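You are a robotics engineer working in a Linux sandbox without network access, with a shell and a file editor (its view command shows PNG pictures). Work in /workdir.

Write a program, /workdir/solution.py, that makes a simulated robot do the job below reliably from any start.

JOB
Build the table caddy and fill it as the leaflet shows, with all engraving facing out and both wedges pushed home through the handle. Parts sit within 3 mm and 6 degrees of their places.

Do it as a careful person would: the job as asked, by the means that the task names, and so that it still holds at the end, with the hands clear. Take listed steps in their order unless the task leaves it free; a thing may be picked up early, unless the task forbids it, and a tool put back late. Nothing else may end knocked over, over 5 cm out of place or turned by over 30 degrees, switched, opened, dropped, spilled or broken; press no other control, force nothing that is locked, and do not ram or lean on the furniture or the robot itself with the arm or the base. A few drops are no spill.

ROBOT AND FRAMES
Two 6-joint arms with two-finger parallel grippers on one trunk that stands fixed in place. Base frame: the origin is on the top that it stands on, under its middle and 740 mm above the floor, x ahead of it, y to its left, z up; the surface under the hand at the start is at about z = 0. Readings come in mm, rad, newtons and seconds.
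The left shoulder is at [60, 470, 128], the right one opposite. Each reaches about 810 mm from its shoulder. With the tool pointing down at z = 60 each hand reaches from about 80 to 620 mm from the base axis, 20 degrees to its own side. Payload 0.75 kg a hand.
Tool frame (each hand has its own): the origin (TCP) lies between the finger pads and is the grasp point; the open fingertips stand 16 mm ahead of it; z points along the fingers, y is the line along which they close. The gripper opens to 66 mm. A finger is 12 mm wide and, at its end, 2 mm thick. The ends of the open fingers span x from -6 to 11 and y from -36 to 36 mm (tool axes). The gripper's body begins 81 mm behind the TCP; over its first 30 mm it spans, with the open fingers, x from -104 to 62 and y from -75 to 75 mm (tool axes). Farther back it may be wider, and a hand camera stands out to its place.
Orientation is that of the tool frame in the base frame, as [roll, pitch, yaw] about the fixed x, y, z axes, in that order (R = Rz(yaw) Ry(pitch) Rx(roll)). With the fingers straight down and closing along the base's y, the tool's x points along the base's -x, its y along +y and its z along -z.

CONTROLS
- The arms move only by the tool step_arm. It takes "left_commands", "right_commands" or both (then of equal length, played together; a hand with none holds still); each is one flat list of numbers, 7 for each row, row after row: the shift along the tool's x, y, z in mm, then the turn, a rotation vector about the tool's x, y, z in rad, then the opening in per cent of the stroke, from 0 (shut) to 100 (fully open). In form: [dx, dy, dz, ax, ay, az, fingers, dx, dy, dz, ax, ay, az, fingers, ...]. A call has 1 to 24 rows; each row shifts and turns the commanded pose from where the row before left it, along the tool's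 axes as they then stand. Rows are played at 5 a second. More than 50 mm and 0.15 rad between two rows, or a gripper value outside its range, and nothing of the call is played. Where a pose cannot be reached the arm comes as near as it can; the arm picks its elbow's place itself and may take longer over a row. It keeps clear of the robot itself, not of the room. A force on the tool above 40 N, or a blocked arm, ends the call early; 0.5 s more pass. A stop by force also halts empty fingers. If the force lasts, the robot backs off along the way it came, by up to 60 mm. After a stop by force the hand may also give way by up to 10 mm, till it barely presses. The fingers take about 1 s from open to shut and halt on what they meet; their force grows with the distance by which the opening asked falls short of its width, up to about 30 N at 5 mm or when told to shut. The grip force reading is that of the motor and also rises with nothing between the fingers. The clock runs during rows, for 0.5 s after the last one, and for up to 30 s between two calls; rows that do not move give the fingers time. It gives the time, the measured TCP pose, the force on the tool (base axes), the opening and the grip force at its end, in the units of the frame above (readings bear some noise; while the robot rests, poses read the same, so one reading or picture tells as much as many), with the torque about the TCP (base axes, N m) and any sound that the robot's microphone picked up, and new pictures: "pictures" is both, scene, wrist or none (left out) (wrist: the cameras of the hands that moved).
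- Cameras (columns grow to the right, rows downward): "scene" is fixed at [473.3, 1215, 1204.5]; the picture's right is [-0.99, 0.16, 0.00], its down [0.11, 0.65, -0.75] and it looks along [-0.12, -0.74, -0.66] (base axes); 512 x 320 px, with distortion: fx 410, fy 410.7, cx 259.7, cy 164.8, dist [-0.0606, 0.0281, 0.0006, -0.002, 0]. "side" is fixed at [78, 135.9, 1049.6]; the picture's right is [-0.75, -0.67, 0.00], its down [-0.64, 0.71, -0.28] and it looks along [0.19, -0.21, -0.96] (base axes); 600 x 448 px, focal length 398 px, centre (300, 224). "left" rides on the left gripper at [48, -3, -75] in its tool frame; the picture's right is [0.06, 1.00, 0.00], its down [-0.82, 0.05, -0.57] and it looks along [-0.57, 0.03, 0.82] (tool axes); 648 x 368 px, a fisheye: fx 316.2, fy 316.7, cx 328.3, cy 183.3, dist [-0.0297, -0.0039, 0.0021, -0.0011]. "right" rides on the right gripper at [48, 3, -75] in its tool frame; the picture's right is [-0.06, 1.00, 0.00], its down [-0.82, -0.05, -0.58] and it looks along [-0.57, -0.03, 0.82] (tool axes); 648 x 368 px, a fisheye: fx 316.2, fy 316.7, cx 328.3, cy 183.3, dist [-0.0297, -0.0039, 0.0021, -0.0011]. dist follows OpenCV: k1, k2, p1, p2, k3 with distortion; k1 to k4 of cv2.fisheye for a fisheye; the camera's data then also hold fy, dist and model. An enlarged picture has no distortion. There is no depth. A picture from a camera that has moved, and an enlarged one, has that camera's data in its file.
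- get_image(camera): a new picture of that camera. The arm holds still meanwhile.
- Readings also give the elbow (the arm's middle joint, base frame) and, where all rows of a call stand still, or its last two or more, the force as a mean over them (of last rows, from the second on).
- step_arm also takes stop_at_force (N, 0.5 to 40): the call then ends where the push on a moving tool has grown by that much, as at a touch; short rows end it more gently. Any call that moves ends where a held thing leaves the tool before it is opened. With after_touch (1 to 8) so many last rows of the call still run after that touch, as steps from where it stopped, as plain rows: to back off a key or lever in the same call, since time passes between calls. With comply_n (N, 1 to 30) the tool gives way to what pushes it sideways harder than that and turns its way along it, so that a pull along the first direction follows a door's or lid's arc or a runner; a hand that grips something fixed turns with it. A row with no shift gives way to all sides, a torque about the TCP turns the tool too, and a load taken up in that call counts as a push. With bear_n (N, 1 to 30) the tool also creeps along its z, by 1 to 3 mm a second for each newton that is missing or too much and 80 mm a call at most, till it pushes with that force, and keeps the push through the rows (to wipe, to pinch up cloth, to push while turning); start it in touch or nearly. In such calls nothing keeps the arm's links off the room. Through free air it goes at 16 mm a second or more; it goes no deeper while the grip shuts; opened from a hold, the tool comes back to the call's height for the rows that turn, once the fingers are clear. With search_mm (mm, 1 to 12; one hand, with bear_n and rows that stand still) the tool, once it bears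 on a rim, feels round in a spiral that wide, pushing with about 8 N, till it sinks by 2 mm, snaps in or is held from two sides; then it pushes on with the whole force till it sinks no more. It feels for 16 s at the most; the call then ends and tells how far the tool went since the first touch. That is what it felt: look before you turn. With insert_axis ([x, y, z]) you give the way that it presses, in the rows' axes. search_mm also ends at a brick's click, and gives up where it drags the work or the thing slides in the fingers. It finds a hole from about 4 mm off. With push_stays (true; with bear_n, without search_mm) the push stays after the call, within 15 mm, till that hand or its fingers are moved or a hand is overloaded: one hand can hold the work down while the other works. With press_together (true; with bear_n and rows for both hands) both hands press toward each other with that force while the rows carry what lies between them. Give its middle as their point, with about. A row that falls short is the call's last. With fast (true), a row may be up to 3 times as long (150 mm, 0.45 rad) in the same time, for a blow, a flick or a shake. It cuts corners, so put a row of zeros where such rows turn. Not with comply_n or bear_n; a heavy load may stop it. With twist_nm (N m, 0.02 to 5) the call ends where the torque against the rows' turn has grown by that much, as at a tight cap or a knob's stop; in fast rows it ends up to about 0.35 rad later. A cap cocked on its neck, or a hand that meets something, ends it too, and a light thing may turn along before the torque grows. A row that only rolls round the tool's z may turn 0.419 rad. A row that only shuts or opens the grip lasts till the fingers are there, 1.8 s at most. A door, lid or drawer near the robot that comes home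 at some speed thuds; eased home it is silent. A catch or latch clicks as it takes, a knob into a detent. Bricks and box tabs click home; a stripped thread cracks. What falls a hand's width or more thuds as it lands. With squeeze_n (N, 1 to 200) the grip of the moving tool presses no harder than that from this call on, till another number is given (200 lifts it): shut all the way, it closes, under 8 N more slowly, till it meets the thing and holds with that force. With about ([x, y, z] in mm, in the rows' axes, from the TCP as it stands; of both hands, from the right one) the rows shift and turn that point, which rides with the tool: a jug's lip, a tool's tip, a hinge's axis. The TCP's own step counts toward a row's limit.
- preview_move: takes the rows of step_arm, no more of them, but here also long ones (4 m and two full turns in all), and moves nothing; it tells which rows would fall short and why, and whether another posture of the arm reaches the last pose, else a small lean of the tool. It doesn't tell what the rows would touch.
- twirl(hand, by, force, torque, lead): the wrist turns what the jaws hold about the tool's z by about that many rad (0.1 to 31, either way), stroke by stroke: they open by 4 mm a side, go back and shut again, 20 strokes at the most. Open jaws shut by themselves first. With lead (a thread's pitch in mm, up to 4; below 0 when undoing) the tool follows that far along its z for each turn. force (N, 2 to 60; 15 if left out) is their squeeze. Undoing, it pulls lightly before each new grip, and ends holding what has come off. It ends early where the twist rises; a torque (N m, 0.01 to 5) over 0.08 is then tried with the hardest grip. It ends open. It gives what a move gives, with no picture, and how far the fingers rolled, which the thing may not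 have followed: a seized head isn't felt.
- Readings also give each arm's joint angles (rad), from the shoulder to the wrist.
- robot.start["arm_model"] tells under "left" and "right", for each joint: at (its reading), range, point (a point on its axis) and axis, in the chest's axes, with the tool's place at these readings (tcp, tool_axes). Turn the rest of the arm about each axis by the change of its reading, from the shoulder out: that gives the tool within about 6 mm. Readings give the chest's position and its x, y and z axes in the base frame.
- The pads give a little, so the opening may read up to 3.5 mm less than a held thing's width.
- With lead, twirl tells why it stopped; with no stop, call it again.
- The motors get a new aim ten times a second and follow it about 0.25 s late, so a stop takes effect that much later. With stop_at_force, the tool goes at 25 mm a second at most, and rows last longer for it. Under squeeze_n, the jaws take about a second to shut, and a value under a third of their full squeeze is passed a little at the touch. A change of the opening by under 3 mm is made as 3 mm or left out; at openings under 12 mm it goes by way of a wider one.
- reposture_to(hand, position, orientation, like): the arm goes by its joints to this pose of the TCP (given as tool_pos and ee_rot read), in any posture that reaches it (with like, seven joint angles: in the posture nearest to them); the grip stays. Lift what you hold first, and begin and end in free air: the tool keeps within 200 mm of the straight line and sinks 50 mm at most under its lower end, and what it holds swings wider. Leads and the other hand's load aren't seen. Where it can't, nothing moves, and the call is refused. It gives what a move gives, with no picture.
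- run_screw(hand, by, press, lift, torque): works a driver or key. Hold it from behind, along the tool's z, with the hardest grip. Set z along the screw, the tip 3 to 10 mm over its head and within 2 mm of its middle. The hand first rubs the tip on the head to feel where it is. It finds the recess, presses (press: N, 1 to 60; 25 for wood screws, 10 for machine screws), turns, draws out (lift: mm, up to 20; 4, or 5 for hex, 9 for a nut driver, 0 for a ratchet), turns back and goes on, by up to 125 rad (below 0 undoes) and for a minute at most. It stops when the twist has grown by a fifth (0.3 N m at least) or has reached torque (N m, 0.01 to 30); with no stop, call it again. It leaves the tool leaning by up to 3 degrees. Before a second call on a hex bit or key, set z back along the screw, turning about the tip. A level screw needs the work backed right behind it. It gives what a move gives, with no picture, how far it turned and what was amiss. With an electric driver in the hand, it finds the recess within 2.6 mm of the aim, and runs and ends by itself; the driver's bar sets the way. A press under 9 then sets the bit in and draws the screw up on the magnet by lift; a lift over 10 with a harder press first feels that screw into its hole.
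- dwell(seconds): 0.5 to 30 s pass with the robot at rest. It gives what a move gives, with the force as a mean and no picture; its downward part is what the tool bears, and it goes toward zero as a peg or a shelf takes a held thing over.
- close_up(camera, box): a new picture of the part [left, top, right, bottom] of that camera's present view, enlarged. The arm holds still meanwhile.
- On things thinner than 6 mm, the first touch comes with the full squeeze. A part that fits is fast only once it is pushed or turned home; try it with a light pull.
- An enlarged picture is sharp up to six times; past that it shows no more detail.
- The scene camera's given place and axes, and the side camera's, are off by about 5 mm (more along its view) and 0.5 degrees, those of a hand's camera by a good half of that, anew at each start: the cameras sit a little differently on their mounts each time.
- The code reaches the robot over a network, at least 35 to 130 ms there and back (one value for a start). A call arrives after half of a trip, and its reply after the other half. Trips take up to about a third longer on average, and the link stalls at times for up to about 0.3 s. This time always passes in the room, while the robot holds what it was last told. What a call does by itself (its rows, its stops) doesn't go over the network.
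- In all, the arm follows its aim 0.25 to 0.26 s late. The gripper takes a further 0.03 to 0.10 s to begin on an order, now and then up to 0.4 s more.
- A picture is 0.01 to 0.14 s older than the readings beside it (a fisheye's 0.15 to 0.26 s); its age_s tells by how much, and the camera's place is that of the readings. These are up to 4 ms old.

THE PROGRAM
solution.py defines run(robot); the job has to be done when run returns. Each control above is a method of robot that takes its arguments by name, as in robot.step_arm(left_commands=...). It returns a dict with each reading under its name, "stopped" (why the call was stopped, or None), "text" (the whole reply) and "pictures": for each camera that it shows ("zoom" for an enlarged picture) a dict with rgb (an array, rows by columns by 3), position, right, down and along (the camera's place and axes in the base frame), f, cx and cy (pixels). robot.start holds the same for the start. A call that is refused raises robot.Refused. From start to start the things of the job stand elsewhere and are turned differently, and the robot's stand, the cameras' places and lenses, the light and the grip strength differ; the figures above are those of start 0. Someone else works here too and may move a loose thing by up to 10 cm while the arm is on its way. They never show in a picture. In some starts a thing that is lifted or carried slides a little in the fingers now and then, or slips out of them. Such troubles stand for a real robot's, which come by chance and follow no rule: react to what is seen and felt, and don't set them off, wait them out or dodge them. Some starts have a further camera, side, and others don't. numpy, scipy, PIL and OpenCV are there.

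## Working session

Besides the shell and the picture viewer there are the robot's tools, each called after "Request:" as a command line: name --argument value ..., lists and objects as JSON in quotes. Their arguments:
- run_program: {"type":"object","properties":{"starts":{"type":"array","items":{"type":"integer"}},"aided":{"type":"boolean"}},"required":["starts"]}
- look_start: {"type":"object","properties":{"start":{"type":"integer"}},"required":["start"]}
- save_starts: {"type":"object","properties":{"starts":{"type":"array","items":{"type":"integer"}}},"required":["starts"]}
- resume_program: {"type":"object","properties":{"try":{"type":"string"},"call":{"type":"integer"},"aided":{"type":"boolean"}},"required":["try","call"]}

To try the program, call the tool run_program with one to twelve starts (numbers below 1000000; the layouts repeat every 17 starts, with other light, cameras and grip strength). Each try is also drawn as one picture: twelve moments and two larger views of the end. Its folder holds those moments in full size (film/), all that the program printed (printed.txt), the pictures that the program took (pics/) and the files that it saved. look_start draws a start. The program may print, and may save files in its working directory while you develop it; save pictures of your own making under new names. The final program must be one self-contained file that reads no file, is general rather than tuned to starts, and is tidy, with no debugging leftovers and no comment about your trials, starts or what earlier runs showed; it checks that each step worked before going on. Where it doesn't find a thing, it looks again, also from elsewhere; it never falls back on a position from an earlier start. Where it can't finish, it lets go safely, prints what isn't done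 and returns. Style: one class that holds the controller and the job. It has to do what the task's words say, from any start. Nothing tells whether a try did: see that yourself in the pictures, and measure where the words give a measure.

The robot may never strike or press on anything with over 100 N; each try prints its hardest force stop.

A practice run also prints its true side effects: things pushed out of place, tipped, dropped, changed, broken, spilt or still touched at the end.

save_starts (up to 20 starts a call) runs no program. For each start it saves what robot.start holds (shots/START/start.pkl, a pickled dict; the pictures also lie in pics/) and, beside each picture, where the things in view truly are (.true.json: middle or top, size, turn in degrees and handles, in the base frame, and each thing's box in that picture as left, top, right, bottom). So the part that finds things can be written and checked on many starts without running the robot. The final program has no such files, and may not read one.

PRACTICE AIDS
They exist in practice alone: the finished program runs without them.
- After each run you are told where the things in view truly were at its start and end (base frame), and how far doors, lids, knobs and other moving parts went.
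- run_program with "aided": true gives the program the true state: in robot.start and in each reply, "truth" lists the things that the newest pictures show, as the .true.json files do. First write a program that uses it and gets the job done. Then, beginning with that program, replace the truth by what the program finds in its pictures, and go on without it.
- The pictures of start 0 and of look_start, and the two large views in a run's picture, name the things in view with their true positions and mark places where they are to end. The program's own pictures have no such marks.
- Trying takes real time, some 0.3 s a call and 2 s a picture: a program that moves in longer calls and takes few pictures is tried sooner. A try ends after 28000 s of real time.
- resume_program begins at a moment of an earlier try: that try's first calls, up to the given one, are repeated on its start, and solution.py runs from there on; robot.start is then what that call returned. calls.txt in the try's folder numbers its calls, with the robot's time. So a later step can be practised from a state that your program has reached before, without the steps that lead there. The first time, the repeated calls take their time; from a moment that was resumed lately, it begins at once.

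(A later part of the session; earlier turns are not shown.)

```bash
cd /workdir && cat src/g_finding.py
```

```text
    # ------------------------------------------------------------ finding

    def visit(self, points, tilt, distance, swing=0.0, roll=0.0, ignore=(), hand=None):
        """Brings a camera to view some points from its shoulder's side, or swung from there. Gives its hand."""
        middle = points.mean(0)
        hand = hand or HANDS[int(middle[1] < 60)]
        self.park(OTHER[hand])
        outward, ahead = ((p - SHOULDER[hand]) * [1, 1, 0] for p in (middle, PARKED[hand][:3, 3]))
        far, short = np.linalg.norm(outward), distance * np.sin(tilt * DEG)
        needed = np.arccos(np.clip((far ** 2 + short ** 2 - 230 ** 2) / (2 * far * short), -1, 1)) / DEG
        bearing = heading(outward) + swing + np.copysign(needed, np.cross(ahead, outward)[2]) * (swing == 0)
        return hand if self.watch(hand, points, bearing, tilt, distance, roll, ignore) else None

    def scan(self, place, hand=None, swing=0.0):
        """Takes a picture of the table around a place, to search in."""
        hand = self.visit(np.array([[*place, 0.0]]), 20 + abs(swing) / 3, 350, swing, ignore=list(self.things), hand=hand)
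        if hand:
            view, own = self.snap(hand), self.arm(hand)
            shown = self.visible_edges(view, self.match(view, ["base", "deck", *IN_RACK], True), self.state)
            known = np.vstack([np.zeros(3), *(apply(self.where(name), edges[0]) for name, edges in shown.items())])
            arms = gather(own[:2] + own[3:] + self.arm(OTHER[hand])).planes
            self.scans.append(make_scan(view, self.where(hand + " camera"), arms, known))

    def scan_more(self, last):
        """Scans where a thing was last, from a new side, or else where the table has been seen least."""
        if last is not None:
            place = last[:2] + self.random.normal(size=2) * 8 * len(self.scans)
            return self.scan(place, HANDS[len(self.scans) % 2], self.random.uniform(-50, 50))
        seen = np.vstack([np.zeros(3), *(scan.ends[scan.free] for scan in self.scans)])
        counts, xs, ys = np.histogram2d(seen[:, 0], seen[:, 1], (range(130, 610, 60), range(-610, 200, 60)))
        x, y = np.unravel_index(np.argmin((counts + 1) * self.random.uniform(1, 3, counts.shape)), counts.shape)
        self.scan((xs[x] + 30, ys[y] + 30))

    def trace(self, name, shape, R, middles, freedom, wrong=()):
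        """Refines guesses at a plate's pose by its outline in the last scans. Gives the best score and its pose."""
        screens, sights = gather(self.scene([name])).planes, []
        for scan in self.scans[-8:]:
            eye = scan.camera[:3, 3]
            clear = first_cuts(screens, eye, scan.ends.reshape(-1, 3), 0).reshape(scan.free.shape) * scan.free
            sights.append((scan, edge_distances(scan.sectors), clear * np.linalg.norm(scan.ends - eye, axis=2)))
        for step in (12, 9, 7, 5, 4, 3, 2, 1.5, 1, 0.5):
            gains = sum(outline_gains(shape, R, middles, *sight, 2 + step) for sight in sights) / len(sights)
            scores = 2 * gains.min(1) + gains.max(1)
            for place in wrong:
                scores[np.linalg.norm(middles - place, axis=1) < 12] = -1
            best = np.argsort(-scores)[:int(20 * step)]
            moves = self.random.normal(size=(20 * len(best), 6)) * step * freedom
            moves *= self.random.uniform(size=(len(moves), 1)) * (np.arange(len(moves)) >= len(best))[:, None]
            R = np.tile(R[best], (20, 1, 1)) @ Rotation.from_rotvec(moves[:, 3:]).as_matrix()
            middles = np.tile(middles[best], (20, 1)) + moves[:, :3]
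        return scores.max(), pose(R[0], middles[0]) @ shift(*-shape.middle)

    def search_fallen(self, name, last, wrong):
        """Searches for a plate around its last pose, however it may lie or lean."""
        shape, count, noise = SHAPES[name], 16000, self.random.standard_t
        angles = np.c_[heading(last[:3, 0]) + 20 * noise(1.5, count),
                       np.clip(self.random.uniform(-40, 220, count), 0, 180) + 3 * noise(3, count), 3 * noise(1, count)]
        R = Rotation.from_euler("ZXZ", angles, degrees=True).as_matrix()
        middles = (apply(last, shape.middle) + 45 * noise(4, (count, 3))) * [1, 1, 0]
        probes = np.vstack([shape.points[::4], shape.covered]) - shape.middle
        middles[:, 2] = shape.thick / 2 * np.abs(R[:, 2, 2]) + rest_heights(
            gather(self.scene([name])).planes, probes @ R.transpose(0, 2, 1) + middles[:, None])
        score, T = self.trace(name, shape, R, middles, spread(1, 1, 0.7, 1.2, 0.6, 0.6), wrong)
        return score, T @ FLIP[0] if name == "deck" and T[2, 2] < 0 else T

    def search(self, name, wrong):
        """How well the scans show a thing where they show it best, and its pose there. Wrong places are left out."""
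        shape, screens = SHAPES[name], gather(self.scene([name, *self.carried(name)])).planes
        marks, results = [evidence(scan, COLOURS.get(name, WOOD), screens) for scan in self.scans], []
        swing, count = np.pi if name in HANDLING else 0.4, 20000 if name in (*CONDIMENTS, *WEDGES) else 6000
        for stance in stances(name):
            places = self.random.uniform((40, -680, -swing), (700, 400, swing), (count, 3))
            for step in (20, 12, 8, 5, 3, 2, 1):
                scores = likeness(shape, stance, places, self.scans, marks)
                if shape.profile:
                    scores *= (distances(screens, places * [1, 1, 0] + 22 * Z) > 2) * (0.75 + stance[2, 2] / 4)
                for place in wrong:
                    scores[np.linalg.norm(places[:, :2] - place[:2], axis=1) < 30] = 0
                elite = places[np.argsort(-scores)[:5 * step]]
                places = np.vstack([elite, np.repeat(elite, 30, 0)])
                places[len(elite):] += self.random.normal(size=(30 * len(elite), 3)) * step * [1, 1, 0.01]
            results.append((scores.max(), shift(*elite[0, :2]) @ turn("z", elite[0, 2] / DEG) @ stance))
        return max(results, key=lambda result: result[0])

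    def suppose(self, name, T):
        """Takes a thing to rest at about the pose that a search gave."""
        self.put(name, T, np.zeros(6))
        doubt = spread(8, 8, 4, 6, 6, 5) if name in (*IN_RACK, "deck") else spread(8, 8, 0.3, 0.1, 0.1, 3)
        self.loosen(name, doubt * (0.4 if name in IN_RACK else 1), shift(*apply(T, SHAPES[name].middle)))

    def forget(self, name, last=np.eye(4)):
        """Takes a thing out of the scene until it is found. It is kept far below its last pose."""
        self.put(name, pose(last[:3, :3], (*last[:2, 3], -5000)), np.zeros(6))

    def study(self, name, swing, hand=None):
        """A close picture of a thing: from above if it lies, and from aslant if it stands."""
        names, lying = [name, *self.carried(name)], SHAPES[name].flat == (abs(self.where(name)[2, 2]) > 0.5)
        points = self.outline(*names)
        hand = self.visit(points, 18 if lying else 42, 285, swing, ignore=names, hand=hand)
        return hand and self.snap(hand, np.vstack([points + step for step in corners(-15, 15, -15, 15, 0, 0)]))

    def confirm(self, name, T, hand=None):
        """Looks closely at where a search has a thing. Tells whether it is there, either way round."""
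        middle, names, shares = apply(T, SHAPES[name].middle), [name, *self.carried(name)], []
        choices = sorted([T, shift(*middle) @ turn("z", 180) @ shift(*-middle) @ T], key=lambda T: T[0, 0])
        self.suppose(name, T)
        view = self.study(name, 0, hand)
        for choice in choices if view else ():
            self.suppose(name, choice)
            fit = self.fit(view, names, True)
            shares.append(fit.found / max(sum(fit.count.values()), len(self.outline(name)) / 4, 75))
        if max(shares, default=0) < 0.6:
            return False
        self.suppose(name, choices[int(shares[1] > shares[0] + 0.03)])
        return bool(self.match(view, names, True))

    def confirm_fallen(self, name, T):
        self.suppose(name, T)
        return sum(self.check(name, swing) for swing in (35, 0, -35)) > 1

    def find(self, name, confirm, last=None):
        """Searches for a thing and makes sure of it. As long as it isn't found, more of the table is scanned."""
        wrong, fallen = [], last is not None and name in (*IN_RACK, "deck")
        for _ in range(8):
            score, T = self.search_fallen(name, last, wrong) if fallen else self.search(name, wrong)
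            if score > 0.1:
                if confirm(name, T):
                    return
                wrong = wrong[-2:] + [apply(T, SHAPES[name].middle)]
            self.forget(name, T if last is None else last)
            for _ in range(2):
                self.scan_more(None if last is None else apply(last, SHAPES[name].middle))
        raise RuntimeError(f"the {name} isn't found")

    def face(self, view, name):
        """Turns a plate's model round if the side in view shows that the engraving is on the other."""
        half, bottom, top = ENGRAVED[name]
        T = inv(self.where(view.hand + " camera")) @ self.where(name)
        front = inv(T)[2, 3] > 0
        grid = np.stack(np.meshgrid(np.arange(-half, half, 0.5), np.arange(bottom, top, 0.5),
                                    THICK * (front - 0.5)), -1)[:, :, 0]
        patch = sample(view.rgb, project(view, apply(T, grid))).mean(2).astype(np.uint8)
        ink = np.mean(patch < 0.8 * cv2.dilate(cv2.medianBlur(patch, 5), np.ones((13, 13))))
        if (ink > 0.17) != front and abs(unit(T[:3, 3]) @ T[:3, 2]) > 0.3:
            self.put(name, self.things[name].pose @ screw(self.state[self.slots[name]]) @ FLIP[0],
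                     spread(0.5, 0.5, 0.5, 1, 0.3, 0.3), self.things[name].parent)
        return ink

    def check(self, name, swing):
        """Looks again at a thing where it should be, and tells whether it is there."""
        self.unsettle(name)
        names, view = {name, *self.carried(name)}, self.study(name, swing, HANDLING[name].hand)
        view = view or self.study(name, swing, OTHER[HANDLING[name].hand])
        if not view or len(self.match(view, self.near(name), True) & names) <= len(self.missing & names):
            return False
        if name in ENGRAVED:
            self.face(view, name)
        return True

    def locate(self, name):
        """Makes sure where a thing is: where it was last, or else wherever a new search finds it."""
        last = self.where(name)
        if last[2, 3] < -100 or not any(self.check(name, swing) for swing in ((30, 55) if name in IN_RACK else (0, 40))):
            self.scans = []
            self.forget(name, last)
            for hand, swing in itertools.product(HANDS, (-35, 35)):
                self.scan(apply(last, SHAPES[name].middle)[:2], hand, swing)
            self.find(name, self.confirm_fallen if name in (*IN_RACK, "deck") else self.confirm, last)

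    def confirm_racks(self, name, T):
        """Looks for the plates in the main rack."""
        self.suppose(name, T)
        for part, slot in IN_RACK.items():
            self.put(part, slot, spread(1.5, 0.3, 0.6, 1.5, 0.3, 0.2), name)
        plates, seen = list(IN_RACK)[:5], set()
        for swing in (-25, 30):
            if self.visit(self.outline(*plates), 35, 330, swing, ignore=[name, *plates], hand="left"):
                seen |= self.look("left", plates, self.outline(*plates), True)
        return len(seen) > 3

    def confirm_leaflet(self, name, T):
        """Settles the leaflet's place by the edges of its front."""
        front = T @ ON_LEAFLET
        middles = front[:3, 3] + self.random.normal(size=(1000, 3)) * [10, 50, 0]
        _, front = self.trace(name, SHEET, np.tile(front[:3, :3], (1000, 1, 1)), middles, spread(1, 1, 0, 0, 0.3, 0.1))
        T = front @ inv(ON_LEAFLET)
        self.put(name, shift(*T[:2, 3]) @ turn("z", heading(T[:3, 0])), np.zeros(6))
        return True

    def calibrate(self, hand):
        """Looks at the base from several sides, which shows how the arm's joints differ from their readings."""
        self.scans, seen = [], 0
        for tilt, distance, swing, roll in [(15, 300, 0, 0), (25, 280, 0, 70), (25, 280, 0, -70), (48, 320, 20, 0)]:
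            if "base" in self.things:
                points = self.outline("base")
                seen += bool(self.visit(points, tilt, distance, swing, roll, ["base"], hand)
                             and self.look(hand, ["base"], points, True))
            if not seen:
                for place in SCANS["base"]:
                    self.scan(place, hand)
                self.find("base", lambda name, T: self.confirm(name, T, hand))
                seen = 1

    def survey(self):
        """Finds everything on the table, while the hands keep out of what hasn't been seen."""
        for hand in HANDS:
            self.park(hand)
        for hand in HANDS[::-1]:
            self.calibrate(hand)
        self.scans = []
        for place in SCANS["left"]:
            self.scan(place, "left")
        self.find("racks", self.confirm_racks)
        self.put("walls", np.eye(4), np.zeros(6), "racks")
        del self.unexplored["side"]
        for place in SCANS["right"]:
            self.scan(place, "right")
        self.find("leaflet", self.confirm_leaflet)
        del self.unexplored["back"]
        for name in ("deck", *CONDIMENTS[::-1]):
            self.find(name, self.confirm)
        del self.unexplored["table"]
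```

```bash
cd /workdir && cat src/h_job.py src/z_run.py
```

```text
    # ------------------------------------------------------------ the job

    def loose_condiments(self):
        return [name for name in CONDIMENTS if self.things[name].parent is None]

    def in_the_way(self, parts, margin):
        """The loose condiments that stand near some (pose, solids) pairs."""
        planes = np.vstack([placed(*part) for part in parts])
        return [name for name in self.loose_condiments() if distances(planes, self.outline(name)).min() < margin]

    def free_spots(self, name):
        """Places on the table to stand a condiment, away from the work, the roomiest first."""
        spots = lattice(range(160, 560, 20), range(-560, -200, 20), [6])
        far = np.linalg.norm((spots - SHOULDER[HANDLING[name].hand])[:, :2], axis=1)
        room = np.minimum(distances(gather(self.scene([name])).planes, spots), 100)
        for T in (SITE, self.where("base")):
            room = np.minimum(room, np.linalg.norm(spots - T[:3, 3], axis=1) - 190)
        room -= np.abs(far - 380) / 12
        return [shift(*spot[:2]) for spot in spots[np.argsort(-room)[:40:8]]]

    def fetch(self, name, goals, depth=0):
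        """Takes a thing in a grasp that suits one of some goals, after making room for that. Gives the goal."""
        how = HANDLING[name]
        for goal in goals:
            task = how.hand, name, how.grasps, self.where(name), goal
            score, grasp, twin = self.choose_grasp(*task)
            others = [other for other in self.loose_condiments() if other != name]
            if score < 5 and others and depth < 2:
                best, ideal, _ = self.choose_grasp(*task, others)
                if ideal and (best > max(score + 2, 0) or not grasp):
                    T = self.where(name) @ ideal.pose
                    ways = [T, shift(z=38) @ T, T @ shift(z=-ideal.clear - 25)]
                    for other in self.in_the_way([part for way in ways for part in gripper(way, STROKE)], 10):
                        if other != name:
                            self.put_aside(other, depth + 1)
                    score, grasp, twin = self.choose_grasp(*task)
            if grasp:
                self.pick(how.hand, name, grasp, twin)
                return goal
        return goals[0] if how.rescues and self.rescue(name, goals[0]) else None

    def persist(self, name, step):
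        """Finds a thing and does a step with it until that has worked, and clears up after each mishap."""
        trouble = None
        for _ in range(6):
            try:
                self.locate(name)
                if step():
                    return
                trouble = f"the {name} isn't in its place"
            except (RuntimeError, self.robot.Refused) as error:
                trouble = error
                self.recover()
        raise RuntimeError(trouble)

    def put_aside(self, name, depth=0):
        """Stands a condiment where it is out of the way."""
        def step():
            spot = self.fetch(name, self.free_spots(name), depth)
            if spot is None:
                raise RuntimeError(f"no room to take the {name}")
            self.set_down(name, spot)
            return self.check(name, 0)

        self.persist(name, step)

    def rack_plaque(self):
        """Stands the plaque in a slot that has come free, since it is in the way of the hand that takes the wedges."""
        def step():
            if self.fetch("plaque", [self.where("racks") @ SPARE_SLOT]) is None:
                raise RuntimeError("no room to take the plaque")
            self.travel("left", self.tool_for("plaque", shift(z=60) @ self.seat("plaque") @ shift(y=WALL)))
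            self.inspect("right", "plaque")
            self.set_down("plaque", SPARE_SLOT, "racks")
            return True

        self.persist("plaque", step)

    def lose(self, name):
        """Takes a thing that has left the fingers to be in a rest that it was close over, or else to have fallen."""
        way = HANDLING[name].gates[0].level / 2
        if span(self.relative(name, "base"), ON_BASE[name] @ shift(*way * HANDLING[name].back)) < way + 25:
            self.put(name, ON_BASE[name], np.zeros(6), "base")
        elif span(self.where(name), shift(z=20) @ self.source) < 40:
            self.suppose(name, self.source)
        else:
            self.forget(name, self.where(name))

    def recover(self):
        """Frees both hands. What is still held goes back to a rest, and what has fallen has to be found again."""
        for hand in HANDS:
            for name in self.carried(hand):
                if not self.holds(hand):
                    self.lose(name)
        for hand in HANDS:
            if self.opening[hand] == 0 and not self.carried(hand):
                self.realign(hand)
                self.let_go(hand)
            elif self.clearance(hand, self.true_joints(hand), self.body(hand), self.obstacles(hand)) < MARGIN / 2:
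                self.realign(hand)
                self.slide(hand, self.where(hand) @ shift(z=-30), 6)
        for name in self.carried("left") + self.carried("right"):
            self.put_back(name)

    def put_back(self, name):
        """Stands a held thing on the table or in its rack. If it is held awkwardly, it is laid down where there is room."""
        hand = self.things[name].parent
        self.park(OTHER[hand])
        body, scene = self.body(hand), self.obstacles(hand)
        if name in CONDIMENTS:
            spots = [spot @ spin for spot in self.free_spots(name) for spin in HANDLING[name].twins]
            return self.set_down(name, max(spots, key=lambda T: min(self.room_at(
                hand, self.tool_for(name, shift(z=40) @ T), body, scene), 25)))
        if name in IN_RACK and any(self.grasp[hand] is grasp for grasp in HANDLING[name].grasps):
            return self.set_down(name, SPARE_SLOT if name == "plaque" else IN_RACK[name], "racks")
        spots = lattice(range(150, 520, 40), range(-450, 250, 40), [body.points[:, 2].max() + 40])
        above = max((shift(*spot) @ turn("z", self.random.uniform(-180, 180)) @ DOWN for spot in spots),
                    key=lambda T: self.room_at(hand, shift(z=-15) @ T, body, scene) - abs(T[1, 3]) / 100)
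        self.travel(hand, above)
        self.ease(hand, shift(z=-42) @ above)
        self.forget(name, self.where(name))
        self.let_go(hand)

    def base_way(self):
        """Poses along which the base can slide and turn to its site, one way round or the other."""
        start, planes = self.where("base"), gather(self.scene(["base", *CONDIMENTS])).planes
        angle = (heading(SITE[:3, 0]) - heading(start[:3, 0]) + 90) % 180 - 90
        shares, ways = np.linspace(0, 1, 13), []
        for k in range(150):
            bulge, pace = self.random.normal(size=3) * [k / 3, k / 3, 0], np.exp(self.random.normal() * k / 150)
            total = angle - np.copysign(180, angle) * (k % 2) * (abs(angle) > 70)
            way = [shift(*s * (SITE - start)[:3, 3] + 4 * s * (1 - s) * bulge) @ start @ turn("z", total * s ** pace)
                   for s in shares]
            rubs = [max(12 - distances(planes, apply(T, BASE.points[::3])).min(), 0) for T in way]
            ways.append((sum(rubs) + k / 30, k, way))
        return min(ways)[2]

    def slide_base(self):
        """Slides the base to where both arms reach all of it, and tells whether it is there."""
        if abs(gap(self.where("base"), SITE)[5]) > np.pi / 2:
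            self.put("base", self.where("base") @ turn("z", 180), spread(0.5, 0.5, 0.3, 0.1, 0.1, 0.2))
        way, hand = self.base_way(), HANDLING["base"].hand
        scene = self.obstacles(hand, ["base", *CONDIMENTS], False)
        rooms = [min(self.room_at(hand, T @ grasp.pose @ shift(z=-back), empty_gripper(grasp.opening), scene)
                     for T in way for back in (8, 34)) for grasp in BASE_GRASPS]
        grasp = BASE_GRASPS[np.argmax(rooms)]
        swept = [part for T in way for part in [(T, BASE.solids), *gripper(T @ grasp.pose, STROKE)]]
        for name in self.in_the_way(swept + [(SITE, [WORK_SPACE])], 20):
            self.put_aside(name)
        if span(self.where("base"), SITE) < 18:
            return True
        if max(rooms) < 0:
            raise RuntimeError("no room to slide the base")
        self.park(OTHER[hand])
        self.close_on(hand, "base", grasp)
        hold = self.relative(hand, "base")
        self.slide(hand, shift(z=4) @ self.where(hand), 4)
        self.play(hand, [arm_frames(hand, self.trimmed(hand, shift(z=4) @ T @ hold))[-1] for T in way[1:]], 2)
        self.play(hand, [blend(self.aim[hand], shift(z=3) @ self.read[hand], 0.7)], 1)
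        T = self.where(hand) @ inv(hold)
        self.suppose("base", shift(*T[:2, 3], SITE[2, 3]) @ turn("z", heading(T[:3, 0])))
        self.let_go(hand)
        return False

    def at_home(self, name):
        """Looks at a part that has been let go, and tells whether it sits in its place."""
        seen = self.inspect(OTHER[HANDLING[name].hand], name)
        T, back = ON_BASE[name], HANDLING[name].back
        error = inv(T) @ self.relative(name, "base")
        feet = apply(error, HANDLING[name].feet) - HANDLING[name].feet
        up = Z if name in (*CONDIMENTS, "deck") else Y
        return (seen and (feet @ back).max() < (4 if name in CONDIMENTS else 1.8) and np.abs(feet).max() < 4.5
                and up @ error[:3, :3] @ up > np.cos(8 * DEG))

    def install(self, name):
        """Brings a part to its place in the caddy."""
        def step():
            if self.things[name].parent == "base" and self.at_home(name):
                return True
            self.locate("base")
            if self.fetch(name, [self.seat(name)]) is None:
                if name not in CONDIMENTS:
                    raise RuntimeError(f"no room to handle the {name}")
                self.put_aside(name)
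                return False
            self.set_in(name)
            return self.at_home(name)

        self.persist(name, step)

    def do_job(self):
        """Builds and fills the caddy in the leaflet's order."""
        left = list(ORDER)
        try:
            self.survey()
            self.persist("base", self.slide_base)
            while left:
                if left[0] == WEDGES[0]:
                    self.rack_plaque()
                self.install(left[0])
                del left[0]
        except (RuntimeError, self.robot.Refused) as trouble:
            print(f"Stopped, since {trouble}. Not in place: {', '.join(left)}.")
        for step in (self.recover, lambda: self.park("left"), lambda: self.park("right")):
            try:
                step()
            except (RuntimeError, self.robot.Refused) as trouble:
                print(f"The hands aren't clear, since {trouble}.")

def run(robot):
    CaddyJob(robot).do_job()
```

```bash
cd /workdir && cat src/b2_models.py src/b_shapes.py
```

```text
def turned(*profile):
    """A round thing standing on its origin, from (radius, bottom, top) sections. It is searched for from its x."""
    height = profile[-1][2]
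    radius, levels = profile[0][0], np.linspace(0.1, 0.85, 4) * profile[0][2]
    return Record(flat=False, profile=profile, radius=radius, middle=np.array([0, 0, height / 2]),
                  solids=[column(*section) for section in profile],
                  covered=np.vstack([lattice([0], [-0.6 * radius, 0.6 * radius], levels), [(0.7 * radius, 0, 4)] * 2]),
                  beside=np.vstack([lattice([0], [-radius - 8, radius + 8], levels), (radius + 2, 0, -7)]))


def round_edges(shape, eye):
    """The outline of a round thing as the eye sees it, in the form of plate_edges."""
    bearing, away = np.arctan2(eye[1], eye[0]), np.hypot(eye[0], eye[1])
    edges = []
    for (radius, bottom, top), kind in zip(shape.profile, (BODY, CAP)):
        half = np.arccos(min(radius / away, 1))
        for angle in (bearing - half, bearing + half) if half > 0.5 else ():
            out = np.array([np.cos(angle), np.sin(angle), 0])
            edges += [(*radius * out + z * Z, *Z, *out, kind) for z in np.arange(bottom + 4, top - 2, 2.5)]
        z, end = (bottom + 0.7, -Z) if kind == BODY else (top - 0.7, Z)
        for angle in np.arange(47) * 2 * np.pi / 47:
            out = np.array([np.cos(angle), np.sin(angle), 0])
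            if (eye - z * Z) @ end > 0 or eye @ out > max(radius + 4, away / 2.2):
                edges.append((*(radius - 0.7) * out + z * Z, *np.cross(Z, out), *out + end, kind))
    edges = np.reshape(edges, (-1, 10))
    return edges[:, :3], edges[:, 3:6], edges[:, 6:9], edges[:, 9].astype(int)


def fixture(solids, covered=(), beside=()):
    """A thing to keep off. It is found by the points that it covers, and those just beside it."""
    return Record(flat=False, profile=None, solids=solids, middle=np.zeros(3), covered=np.array(covered),
                  beside=np.array(beside))


BOTTLE = turned((21, 0, 102), (18, 104, 121.5), (6, 121.5, 146))
SHAKER = turned((17, 0, 72), (16, 72, 85), (11, 85, 88))
DISPENSER = turned((12.6, 0, 72), (13.3, 72, 86.5))
SHAPES = {
    "base": BASE, "handle": HANDLE, "first end wall": END_WALL, "second end wall": END_WALL,
    "far long wall": LONG_WALL, "near long wall": LONG_WALL, "deck": DECK,
    "first wedge": WEDGE, "second wedge": WEDGE, "plaque": PLAQUE,
    "salt": SHAKER, "pepper": SHAKER, "toothpicks": DISPENSER, "ketchup": BOTTLE, "mustard": BOTTLE,
    "racks": fixture([block(-128, 128, -80, 80, 0, 24), block(70, 120, -370, -160, 0, 8),
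                      block(83, 107, -370, -160, 0, 24),
                      block(-92, 22, -576, -564, 0, 19), block(-92, 22, -506, -494, 0, 19)],
                     [*lattice([-118, -83, 0, 83, 118], [-68, -60, 60, 68], [8]),
                      *lattice([82, 108], [-360, -310, -240, -170], [8])],
                     [*lattice([-83, -28, 28, 83], [-90, 90], [0]), *lattice([-142], [-50, 0, 50], [0]),
                      *lattice([60], [-360, -310, -240, -170], [0]), *lattice([95], [-382, -148], [0])]),
    "walls": fixture([block(380, 900, -1500, 900, 0, 900, step=4000),
                      block(-900, 900, -1500, -875, 0, 900, step=4000)]),
    "leaflet": fixture([solid([*corners(-98, 98, -211, 211, 0, 0), *corners(0, 0, -211, 211, 268, 268)])],
                       [*lattice([-94], np.linspace(-202, 202, 9), [10]), *lattice([-80], [-202, 202], [50])],
                       [*lattice([-106], np.linspace(-202, 202, 9), [0]), *lattice([-94, -80], [-222, 222], [0])]),
}
MAST = [column(50, 0, 80),
        solid([*corners(-50, 28, -30, 30, 80, 80), *corners(-260, -140, -30, 30, 800, 800)], 20)]
TABLE = [(np.eye(4), [block(-2000, 2000, -2000, 2000, -100, 0, step=4000)])]
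STAND = [(np.eye(4), MAST)] + [(shift(*SHOULDER[hand][:2]), [column(100, 0, 40)]) for hand in HANDS]
UNEXPLORED = {"table": block(-2000, 2000, -2000, 2000, -900, 150, step=4000),
              "back": block(480, 2000, -350, 350, 0, 900, step=4000),
              "side": block(-2000, 2000, -2000, -570, 0, 900, step=4000)}
CONDIMENTS = ("salt", "pepper", "toothpicks", "ketchup", "mustard")
TINTS = {"salt": (0.5, 0, 0.5), "pepper": (-0.4, -0.4, -0.2), "toothpicks": (-1.2, 2, -0.8), "ketchup": (1, -1, 0),
         "mustard": (0, 1, -1)}

# Bounds on log(red / green), log(green / blue) and log(green), each less the table's.
WOOD = ((0.03, 0.33, -9), (0.6, 0.95, 9))
COLOURS = {"salt": ((0.07, 0.06, -0.6), (0.3, 0.35, 9)), "pepper": ((-0.1, -0.1, -9), (0.35, 0.45, -0.85)),
           "toothpicks": ((-9, 0.2, -9), (-0.22, 9, 9)), "ketchup": ((0.75, -9, -9), (9, 9, 9)),
           "mustard": ((0.08, 0.95, -9), (0.7, 9, 9)), "leaflet": ((0.07, 0.06, 0), (0.3, 0.35, 9))}
WEDGES = ("second wedge", "first wedge")
ORDER = ("handle", "first end wall", "second end wall", "near long wall", "far long wall", "deck", *WEDGES,
         *CONDIMENTS, "plaque")

# Where each part stands in the racks, and where the leaflet has it on the base.
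IN_RACK = {name: shift(x, y, z) @ turn("z", -90) @ UPRIGHT for name, (x, y, z) in {
    "handle": (110, 0, 16), "first end wall": (-110, 0, 16), "second end wall": (-55, 0, 16),
    "far long wall": (0, 0, 16), "near long wall": (55, 0, 16),
    "first wedge": (95, -345, 8), "second wedge": (95, -280, 8), "plaque": (95, -195, 8)}.items()}
SPARE_SLOT = shift(55, 20, 8) @ turn("z", -90) @ UPRIGHT
TOP = shift(z=BASE_THICK / 2)
ON_BASE = {
    "base": np.eye(4),
    "handle": TOP @ UPRIGHT,
    "first end wall": TOP @ shift(x=-96) @ turn("z", 90) @ UPRIGHT,
    "second end wall": TOP @ shift(x=96) @ turn("z", 90) @ UPRIGHT,
    "far long wall": TOP @ shift(y=56) @ turn("z", 180) @ UPRIGHT,
    "near long wall": TOP @ shift(y=-56) @ UPRIGHT,
    "deck": TOP @ shift(z=WALL + THICK / 2),
    "first wedge": TOP @ shift(-24, -THICK / 2, WALL + THICK) @ turn("z", 90) @ UPRIGHT,
    "second wedge": TOP @ shift(24, -THICK / 2, WALL + THICK) @ turn("z", 90) @ UPRIGHT,
    "salt": TOP @ shift(-66, -28), "pepper": TOP @ shift(66, -28), "toothpicks": TOP @ shift(0, 37),
    "ketchup": TOP @ shift(-66, 28.5), "mustard": TOP @ shift(66, 28.5),
    "plaque": TOP @ shift(y=-47) @ UPRIGHT,
}
SITE = shift(226, 8, BASE_TOP - BASE_THICK / 2) @ turn("z", 180)
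WORK_SPACE = block(-160, 160, -110, 110, -5, 200)
ENGRAVED = {"far long wall": (45, 15, 38), "near long wall": (45, 15, 38), "plaque": (18, 45, 100)}


def stances(name):
    """The ways that a thing may rest on the table."""
    shape = SHAPES[name]
    if shape.profile:
        return [np.eye(4), shift(z=shape.radius) @ turn("y", 90) @ shift(*-shape.middle)]
    return [shift(z={"base": SITE[2, 3], "deck": 22}.get(name, 0))]


# ---------------------------------------------------------------- how the things are handled

def grasps(choices, clear, width=THICK, room=18, squeeze=200, press=0.0):
    """Grasps, from pairs of a cost and a tool pose in the thing's frame.

    The fingers open by `room` more than the width, and are off the thing `clear` further back. Before they shut
    they go `press` deeper, or else as far as what the thing lies on.
    """
    return [Record(cost=cost, pose=T @ shift(-PAD), clear=clear, width=width, opening=min(width + room, STROKE),
                   squeeze=squeeze, press=press) for cost, T in choices]


def face_pinches(places, y, tilts, clear, cost=0.0):
    """Grasps of a plate's faces with the fingertips at x, y. They come from its top, or tilted from there."""
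    return grasps([(cost + abs(tilt - tilts[0]) / 10,
                    shift(x, y) @ turn("z", tilt) @ UPRIGHT @ turn("z", roll) @ shift(z=-TIP))
                   for x in places for tilt in tilts for roll in (0, 180)], clear)


def rim_pinches(shape):
    """Grasps of a plate's faces from all round it."""
    depth, found = min((shape.high - shape.low).min() / 3.6, 16), []
    for point, normal in zip(shape.points[1::5], shape.normals[1::5]):
        tip = point - depth * normal
        if inside(shape, tip[:2]) > 3.5 and ((shape.points - point) @ normal).max() < 9:
            found += face_pinches(tip[:1], tip[1], heading(normal) - np.array([90, 60, 120]), depth + 14,
                                  np.linalg.norm(tip - shape.middle) / 60)
    return found


def edge_pinches(places, width, bearing=0, room=16, flips=(0, 180), leans=(0, 20, -20)):
    """Grasps of two opposite edges of a lying plate. They close along its y, turned by the bearing."""
    return grasps([(abs(lean) / 10 + abs(x) / 60, shift(x, y) @ turn("z", bearing + roll) @ turn("x", flip)
                    @ shift(z=0.3 + abs(lean) / 10) @ turn("y", lean) @ DOWN @ shift(z=-TIP))
                   for x, y in places for flip in flips for lean in leans for roll in (0, 180)],
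                  8, width, room, press=4.5)


def apart(first, second):
    """The room between two grippers that hold one thing, while either of them comes or goes."""
    return min(distances(empty_gripper(first.opening).planes, apply(
        shift(z=a) @ inv(first.pose) @ second.pose @ shift(z=-b), empty_gripper(second.opening).points)).min()
        for a, b in ((0, 0), (0, 30), (30, 0)))


def gate(level, corner=(0, 0), edge=0.0, tilt=0.0, inset=0.0, play=0.6, sides=(1, -1, 1, -1)):
    """An opening that a part meets at a level short of its place, with an edge of some length.

    The part is tilted for a corner to lead. That corner is set in by `inset`, dipped by `depth`, and slid to
    the opening's end, which lies at most `play` beyond. It is deeper than `drop` once all the edge is in.
    The sides tell which corner leads in each attempt, with 0 for neither.
    """
    slope = edge * np.sin(tilt * DEG)
    return Record(level=level, corner=np.array([*corner, 0.0]), tilt=tilt, inset=inset, play=play, sides=sides,
                  depth=np.clip(0.8 * slope, 0.3, 4), drop=max(slope + 0.6, 2.2))


def handling(hand, host, choices, feet, gates, views, twins=(), back=Y, aside=(0, 0, 0), rescues=()):
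    """How a part is handled: in one of some grasps, or first in one of the rescues if it has fallen.

    The host is the part that guides it in, and `back` is its own axis along which it would come out. The views
    are bearings and tilts to watch it from, and the twins are the turns that leave it looking the same. It has
    room to swerve towards `aside`, in its own frame, on its way in.
    """
    return Record(hand=hand, host=host, grasps=choices, feet=np.array(feet, float), gates=gates, views=views,
                  twins=[np.eye(4), *twins], back=back, aside=np.array(aside), rescues=rescues)


def condiment_handling(shape, height):
    spins = [turn("z", angle) for angle in range(0, 360, 20)]
    choices = [(abs(tilt) / 10, shift(z=height) @ spin @ turn("y", tilt) @ DOWN)
               for tilt in (0, 8, -8, 16, -16, 30, -30, 45, -45, 60, -60) for spin in spins]
    choices += [(8, shift(z=height - 25) @ spin @ turn("y", tilt) @ DOWN @ shift(z=shape.radius - 21))
                for tilt in (65, -65, 80, -80, 95, -95) for spin in spins]
    return handling("right", "deck", grasps(choices, 34, 2 * shape.radius, 24, 15), [(0, 0, 0)],
                    [gate(WALL + THICK)], [(-140, 50), (-50, 50)], spins[1:], Z)


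def end_wall_handling(views, aside):
    return handling("left", "base", face_pinches([-20, 20], 30, LEANS, 30), both(44, -8),
                    [gate(8, (44, -8), 18, 6.5, 1.8)], views, FLIP, aside=aside,
                    rescues=rim_pinches(END_WALL) + edge_pinches([(-52.5, 25), (0, 25), (52.5, 25)], WALL))


def long_wall_handling(views):
    gates = [gate(WALL, (92.45, 0), 185, 3.5, 3, 1.5), gate(8, (67, -8), 24, 2, 0.7, sides=(0, 0, 1, 0, -1))]
    return handling("left", "base", face_pinches([0], 38, LEANS, 16), both(67, -8), gates, views, aside=-Z,
                    rescues=rim_pinches(LONG_WALL) + edge_pinches([(x, 25) for x in (-80, -32, 0, 32, 80)], WALL))


def both(x, y, z=0):
    return np.array([(-x, y, z), (x, y, z)])


LEANS = (0, 10, -10, 20, -20, 30, -30, 40, -40)
FLIP = [turn("y", 180)]
BASE_GRASPS = grasps([(0, shift(x, y) @ turn("z", roll) @ DOWN @ shift(z=-TIP))
                      for x in (-55, 55) for y in (-63.2, 63.2) for roll in (0, 180)], 9, 7, 5.5)
HANDLING = {name: how for names, how in [
    (["base"], handling("left", None, BASE_GRASPS, both(0, 0), [], [])),
    (["handle"], handling(
        "left", "base", face_pinches([0], 105, LEANS, 24), both(67, -8), [gate(8, (67, -8), 24, 6.5, 1.8)],
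        [(60, 55), (145, 55)], FLIP, rescues=rim_pinches(HANDLE) + edge_pinches([(-80, 25), (80, 25)], WALL)
        + edge_pinches([(0, 116.2)], 17.7, room=14))),
    (["first end wall"], end_wall_handling([(150, 55), (120, 50)], -Z)),
    (["second end wall"], end_wall_handling([(120, 50), (60, 55)], Z)),
    (["far long wall"], long_wall_handling([(60, 55), (145, 55)])),
    (["near long wall"], long_wall_handling([(100, 25), (150, 35)])),
    (["deck"], handling(
        "right", "handle", edge_pinches([(0, 58.2)], 15.5, 0, 12, [0], [0]), both(40, 0, -THICK / 2),
        [gate(125 - WALL)], [(-120, 55), (-35, 55)], back=Z, rescues=rim_pinches(DECK)
        + edge_pinches([(0, 58.2), (-66, 58.3), (66, 58.3)], 15.4, 0, 12) + edge_pinches(both(66, -56)[:, :2], 19.8))),
    (WEDGES, handling(
        "left", "handle", face_pinches([-7], 23, (45, 50, 40, 55), 18), [(20, 0, 0), (0, 13, 0)], [gate(20)],
        [(175, 45), (150, 35)], back=-X, aside=Y, rescues=face_pinches([11], 6, (-90, -120, -150), 22)
        + rim_pinches(WEDGE) + edge_pinches([(13, 6)], 12) + edge_pinches([(-8, 24)], 16, 90))),
    (["plaque"], handling(
        "left", "deck", face_pinches([0], 88, LEANS, 28), both(27.5, 0),
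        [gate(WALL + THICK, (27.5, 0), 55, 4, 1.8, 1.0)], [(120, 35), (165, 45)],
        rescues=rim_pinches(PLAQUE) + edge_pinches([(0, 45), (0, 20), (0, 80)], 55, 90))),
    (["salt", "pepper"], condiment_handling(SHAKER, 82)),
    (["toothpicks"], condiment_handling(DISPENSER, 82)),
    (["ketchup", "mustard"], condiment_handling(BOTTLE, 93)),
] for name in names}


def spread(*values):
    """Three lengths in mm and three angles in degrees."""
    return np.array(values) * [1, 1, 1, DEG, DEG, DEG]


PLAY = spread(0.5, 0.5, 0.5, 0.12, 0.12, 0.12)
SIGHT = spread(0.06, 0.06, 0.8, 0.25, 0.25, 0.04)
TRUST = np.array([1.0, 0.7, 0.3, 0.5, 0.4])
LEVERS = np.array([550, 550, 400, 220, 220, 110])
RUN_UP = np.array([1.0, -1.8, -1.5, -1.4, 1.4, 1.6]) * DEG
PARKED = {hand: shift(330, 380 * side, 300) @ turn("z", -20 * side) @ DOWN for hand, side in zip(HANDS, (1, -1))}
SCANS = {"base": [(215, -100), (220, 0)], "left": [(330, 245), (430, 120), (330, 20)],
         "right": [(200, -120), (400, -100), (520, -230), (570, -400), (420, -520), (220, -520), (250, -410),
                   (330, -300)]}
MARGIN, ARM_MARGIN = 20.0, 10.0


# ---------------------------------------------------------------- the things

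THICK = 5.6
BASE_THICK, BASE_TOP = 10.2, 10.5
WALL = 50.0


def arc(x, y, radius, start, end, count=7):
    angles = np.linspace(start, end, count) * DEG
    return list(zip(x + radius * np.cos(angles), y + radius * np.sin(angles)))


def slot(x, y, width, height):
    return [(x + sx * width / 2, y + sy * height / 2) for sx, sy in ((-1, -1), (1, -1), (1, 1), (-1, 1))]


def hole(x, y, diameter):
    return arc(x, y, diameter / 2, 0, 350, 36)


def tab(x, width, y, length):
    side = np.sign(length) * width / 2
    return [(x + side, y), (x + side, y + length), (x - side, y + length), (x - side, y)]


def mirrored(half):
    return half + [(-x, y) for x, y in half[::-1]]


def plate(outline, holes=(), boxes=None, sharp=(-999, 999), thick=THICK):
    """A flat part in its x-y plane. Its edges are bevelled, and so left out, beyond `sharp` in y."""
    loops = [np.array(outline, float)] + [np.array(h, float)[::-1] for h in holes]
    low, high = loops[0].min(0), loops[0].max(0)
    mask = np.zeros(((high - low + 16) * 2).astype(int)[::-1], np.uint8)
    cv2.fillPoly(mask, [np.round((loop - low + 8) * 32).astype(np.int32) for loop in loops], 1, shift=4)
    depth = (cv2.distanceTransform(mask, cv2.DIST_L2, 3) - cv2.distanceTransform(1 - mask, cv2.DIST_L2, 3)) / 2
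    points, normals = [], []
    for loop in loops:
        for a, b in zip(loop, np.roll(loop, -1, 0)):
            length = np.linalg.norm(b - a)
            count = max(1, int(length / 2.5)) if length > 1.2 else 0
            for p in a + (np.arange(count)[:, None] + 0.5) / max(count, 1) * (b - a):
                if sharp[0] < p[1] < sharp[1]:
                    points.append((*p, 0))
                    normals.append(((b - a)[1] / length, (a - b)[0] / length, 0))
    boxes = boxes or [(low[0], high[0], low[1], high[1])]
    shape = Record(flat=True, profile=None, points=np.array(points), normals=np.array(normals), depth=depth, low=low,
                   high=high, thick=thick, middle=np.r_[(low + high) / 2, 0],
                   solids=[block(*b, -thick / 2, thick / 2, step=6.0) for b in boxes])
    grid = lattice(*np.linspace(low - 7, high + 7, 10).T, [0])
    shape.covered, shape.beside = (grid[side * inside(shape, grid[:, :2]) > 2.5] for side in (1, -1))
    return shape


def inside(shape, xy):
    """How deep points lie inside a plate's outline."""
    index = np.clip(np.round((xy - shape.low + 8) * 2).astype(int), 0, np.array(shape.depth.shape[::-1]) - 1)
    return shape.depth[index[..., 1], index[..., 0]]


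def plate_cuts(shape, eye, points, margin):
    """Which sight lines meet a plate before their point, and which meet it behind."""
    rays = points - eye
    limits = np.array([np.r_[shape.low - 2, -shape.thick / 2], np.r_[shape.high + 2, shape.thick / 2]])
    cuts = (limits[:, None] - eye) / np.where(np.abs(rays) < 1e-9, 1e-9, rays)
    enter, leave = np.maximum(cuts.min(0).max(1), 0), cuts.max(0).min(1)
    where = np.linspace(enter, leave, 6)
    met = (enter < leave) & (inside(shape, eye[:2] + where[..., None] * rays[:, :2]) > -margin)
    return (met & (where < 0.998)).any(0), (met & (where >= 0.998)).any(0)


FACE_ON_RIM, FACE_ON_GROUND, RIM_ON_GROUND, BODY, CAP = range(5)


def plate_edges(shape, eye):
    """The edges that the eye sees: points, tangents, outward directions and kinds."""
    P, N = shape.points, shape.normals
    tangents = np.cross((0, 0, 1), N)
    up = np.array([0, 0, np.copysign(1, eye[2])])
    face, back = P + up * shape.thick / 2, P - up * shape.thick / 2
    rim = ((eye - P) * N).sum(1) > 0
    if abs(eye[2]) < 0.1 * np.linalg.norm(eye - shape.middle):
        probe = P[:, None, :2] + unit(eye - P)[:, None, :2] * np.arange(3, 150, 6)[:, None]
        rim &= (inside(shape, probe) < 0).all(1) & ((unit(eye - P) * N).sum(1) > 0.3)
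        outward = np.repeat([up, -up], rim.sum(), 0)
        return (np.vstack([face[rim], back[rim]]), np.vstack([tangents[rim]] * 2), outward,
                np.full(len(outward), RIM_ON_GROUND))
    share = (face[:, 2] - eye[2]) / (back[:, 2] - eye[2])
    clear = rim & (inside(shape, eye[:2] + share[:, None] * (back - eye)[:, :2]) < -0.8)
    return (np.vstack([face, back[clear]]), np.vstack([tangents, tangents[clear]]), np.vstack([N, N[clear]]),
            np.r_[np.where(clear, FACE_ON_RIM, FACE_ON_GROUND), np.full(clear.sum(), RIM_ON_GROUND)])


BOARD = [p for k, (x, y) in enumerate(((101, 61), (-101, 61), (-101, -61), (101, -61)))
         for p in arc(x, y, 5, 90 * k, 90 * k + 90)]
BASE = plate(BOARD, [slot(x, y, 24.5, 5.85) for x in (-55, 55) for y in (-56, 0, 56)]
             + [slot(x, y, 5.85, 18.5) for x in (-96, 96) for y in (-35, 35)], thick=BASE_THICK)
DECK = plate(BOARD, [slot(x, y, 6.1, 14.6) for x in (-96, 96) for y in (-35, 35)]
             + [slot(0, 0, 100.7, 6.25), slot(0, -47, 56.5, 6.7), hole(0, 37, 29)]
             + [hole(x, y, d) for x in (-66, 66) for y, d in ((-28, 36.3), (28.5, 44.3))])
HANDLE = plate(mirrored(tab(55, 24, 0, -8) + [(92.45, 0), (92.45, WALL), (49.9, WALL)] + arc(35.9, 109, 14, 0, 90)
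                        + [(35.9, 125)]),
               [arc(24.5, 95.8, 11.5, -90, 90, 9) + arc(-24.5, 95.8, 11.5, 90, 270, 9)]
               + [slot(x, 61.6, 6.1, 13.6) for x in (-24, 24)],
               [(-92.45, 92.45, -8, WALL), (-50, 50, WALL, 125)], (-5.5, 122.5))
LONG_WALL = plate(mirrored(tab(55, 24, 0, -8) + [(92.45, 0), (92.45, WALL)]), sharp=(-5.5, 999))
END_WALL = plate(mirrored(tab(35, 18, 0, -8) + [(58.9, 0), (58.9, WALL)] + tab(35, 14, WALL, 6)),
                 sharp=(-5.5, 53.5))
PLAQUE = plate(mirrored([(27.5, 0)] + arc(22.5, 107, 5, 0, 90)), sharp=(2.5, 999))
SHEET = plate(slot(0, 0, 420, 282), thick=1.0)
ON_LEAFLET = shift(-48.2, 0, 132.5) @ turn("z", -90) @ turn("x", 70)
WEDGE = plate([(-16, 0), (20, 0), (20, 11.5), (0, 13), (0, 32), (-16, 32)], boxes=[(-16, 0, 0, 32), (0, 20, 0, 13)])
```

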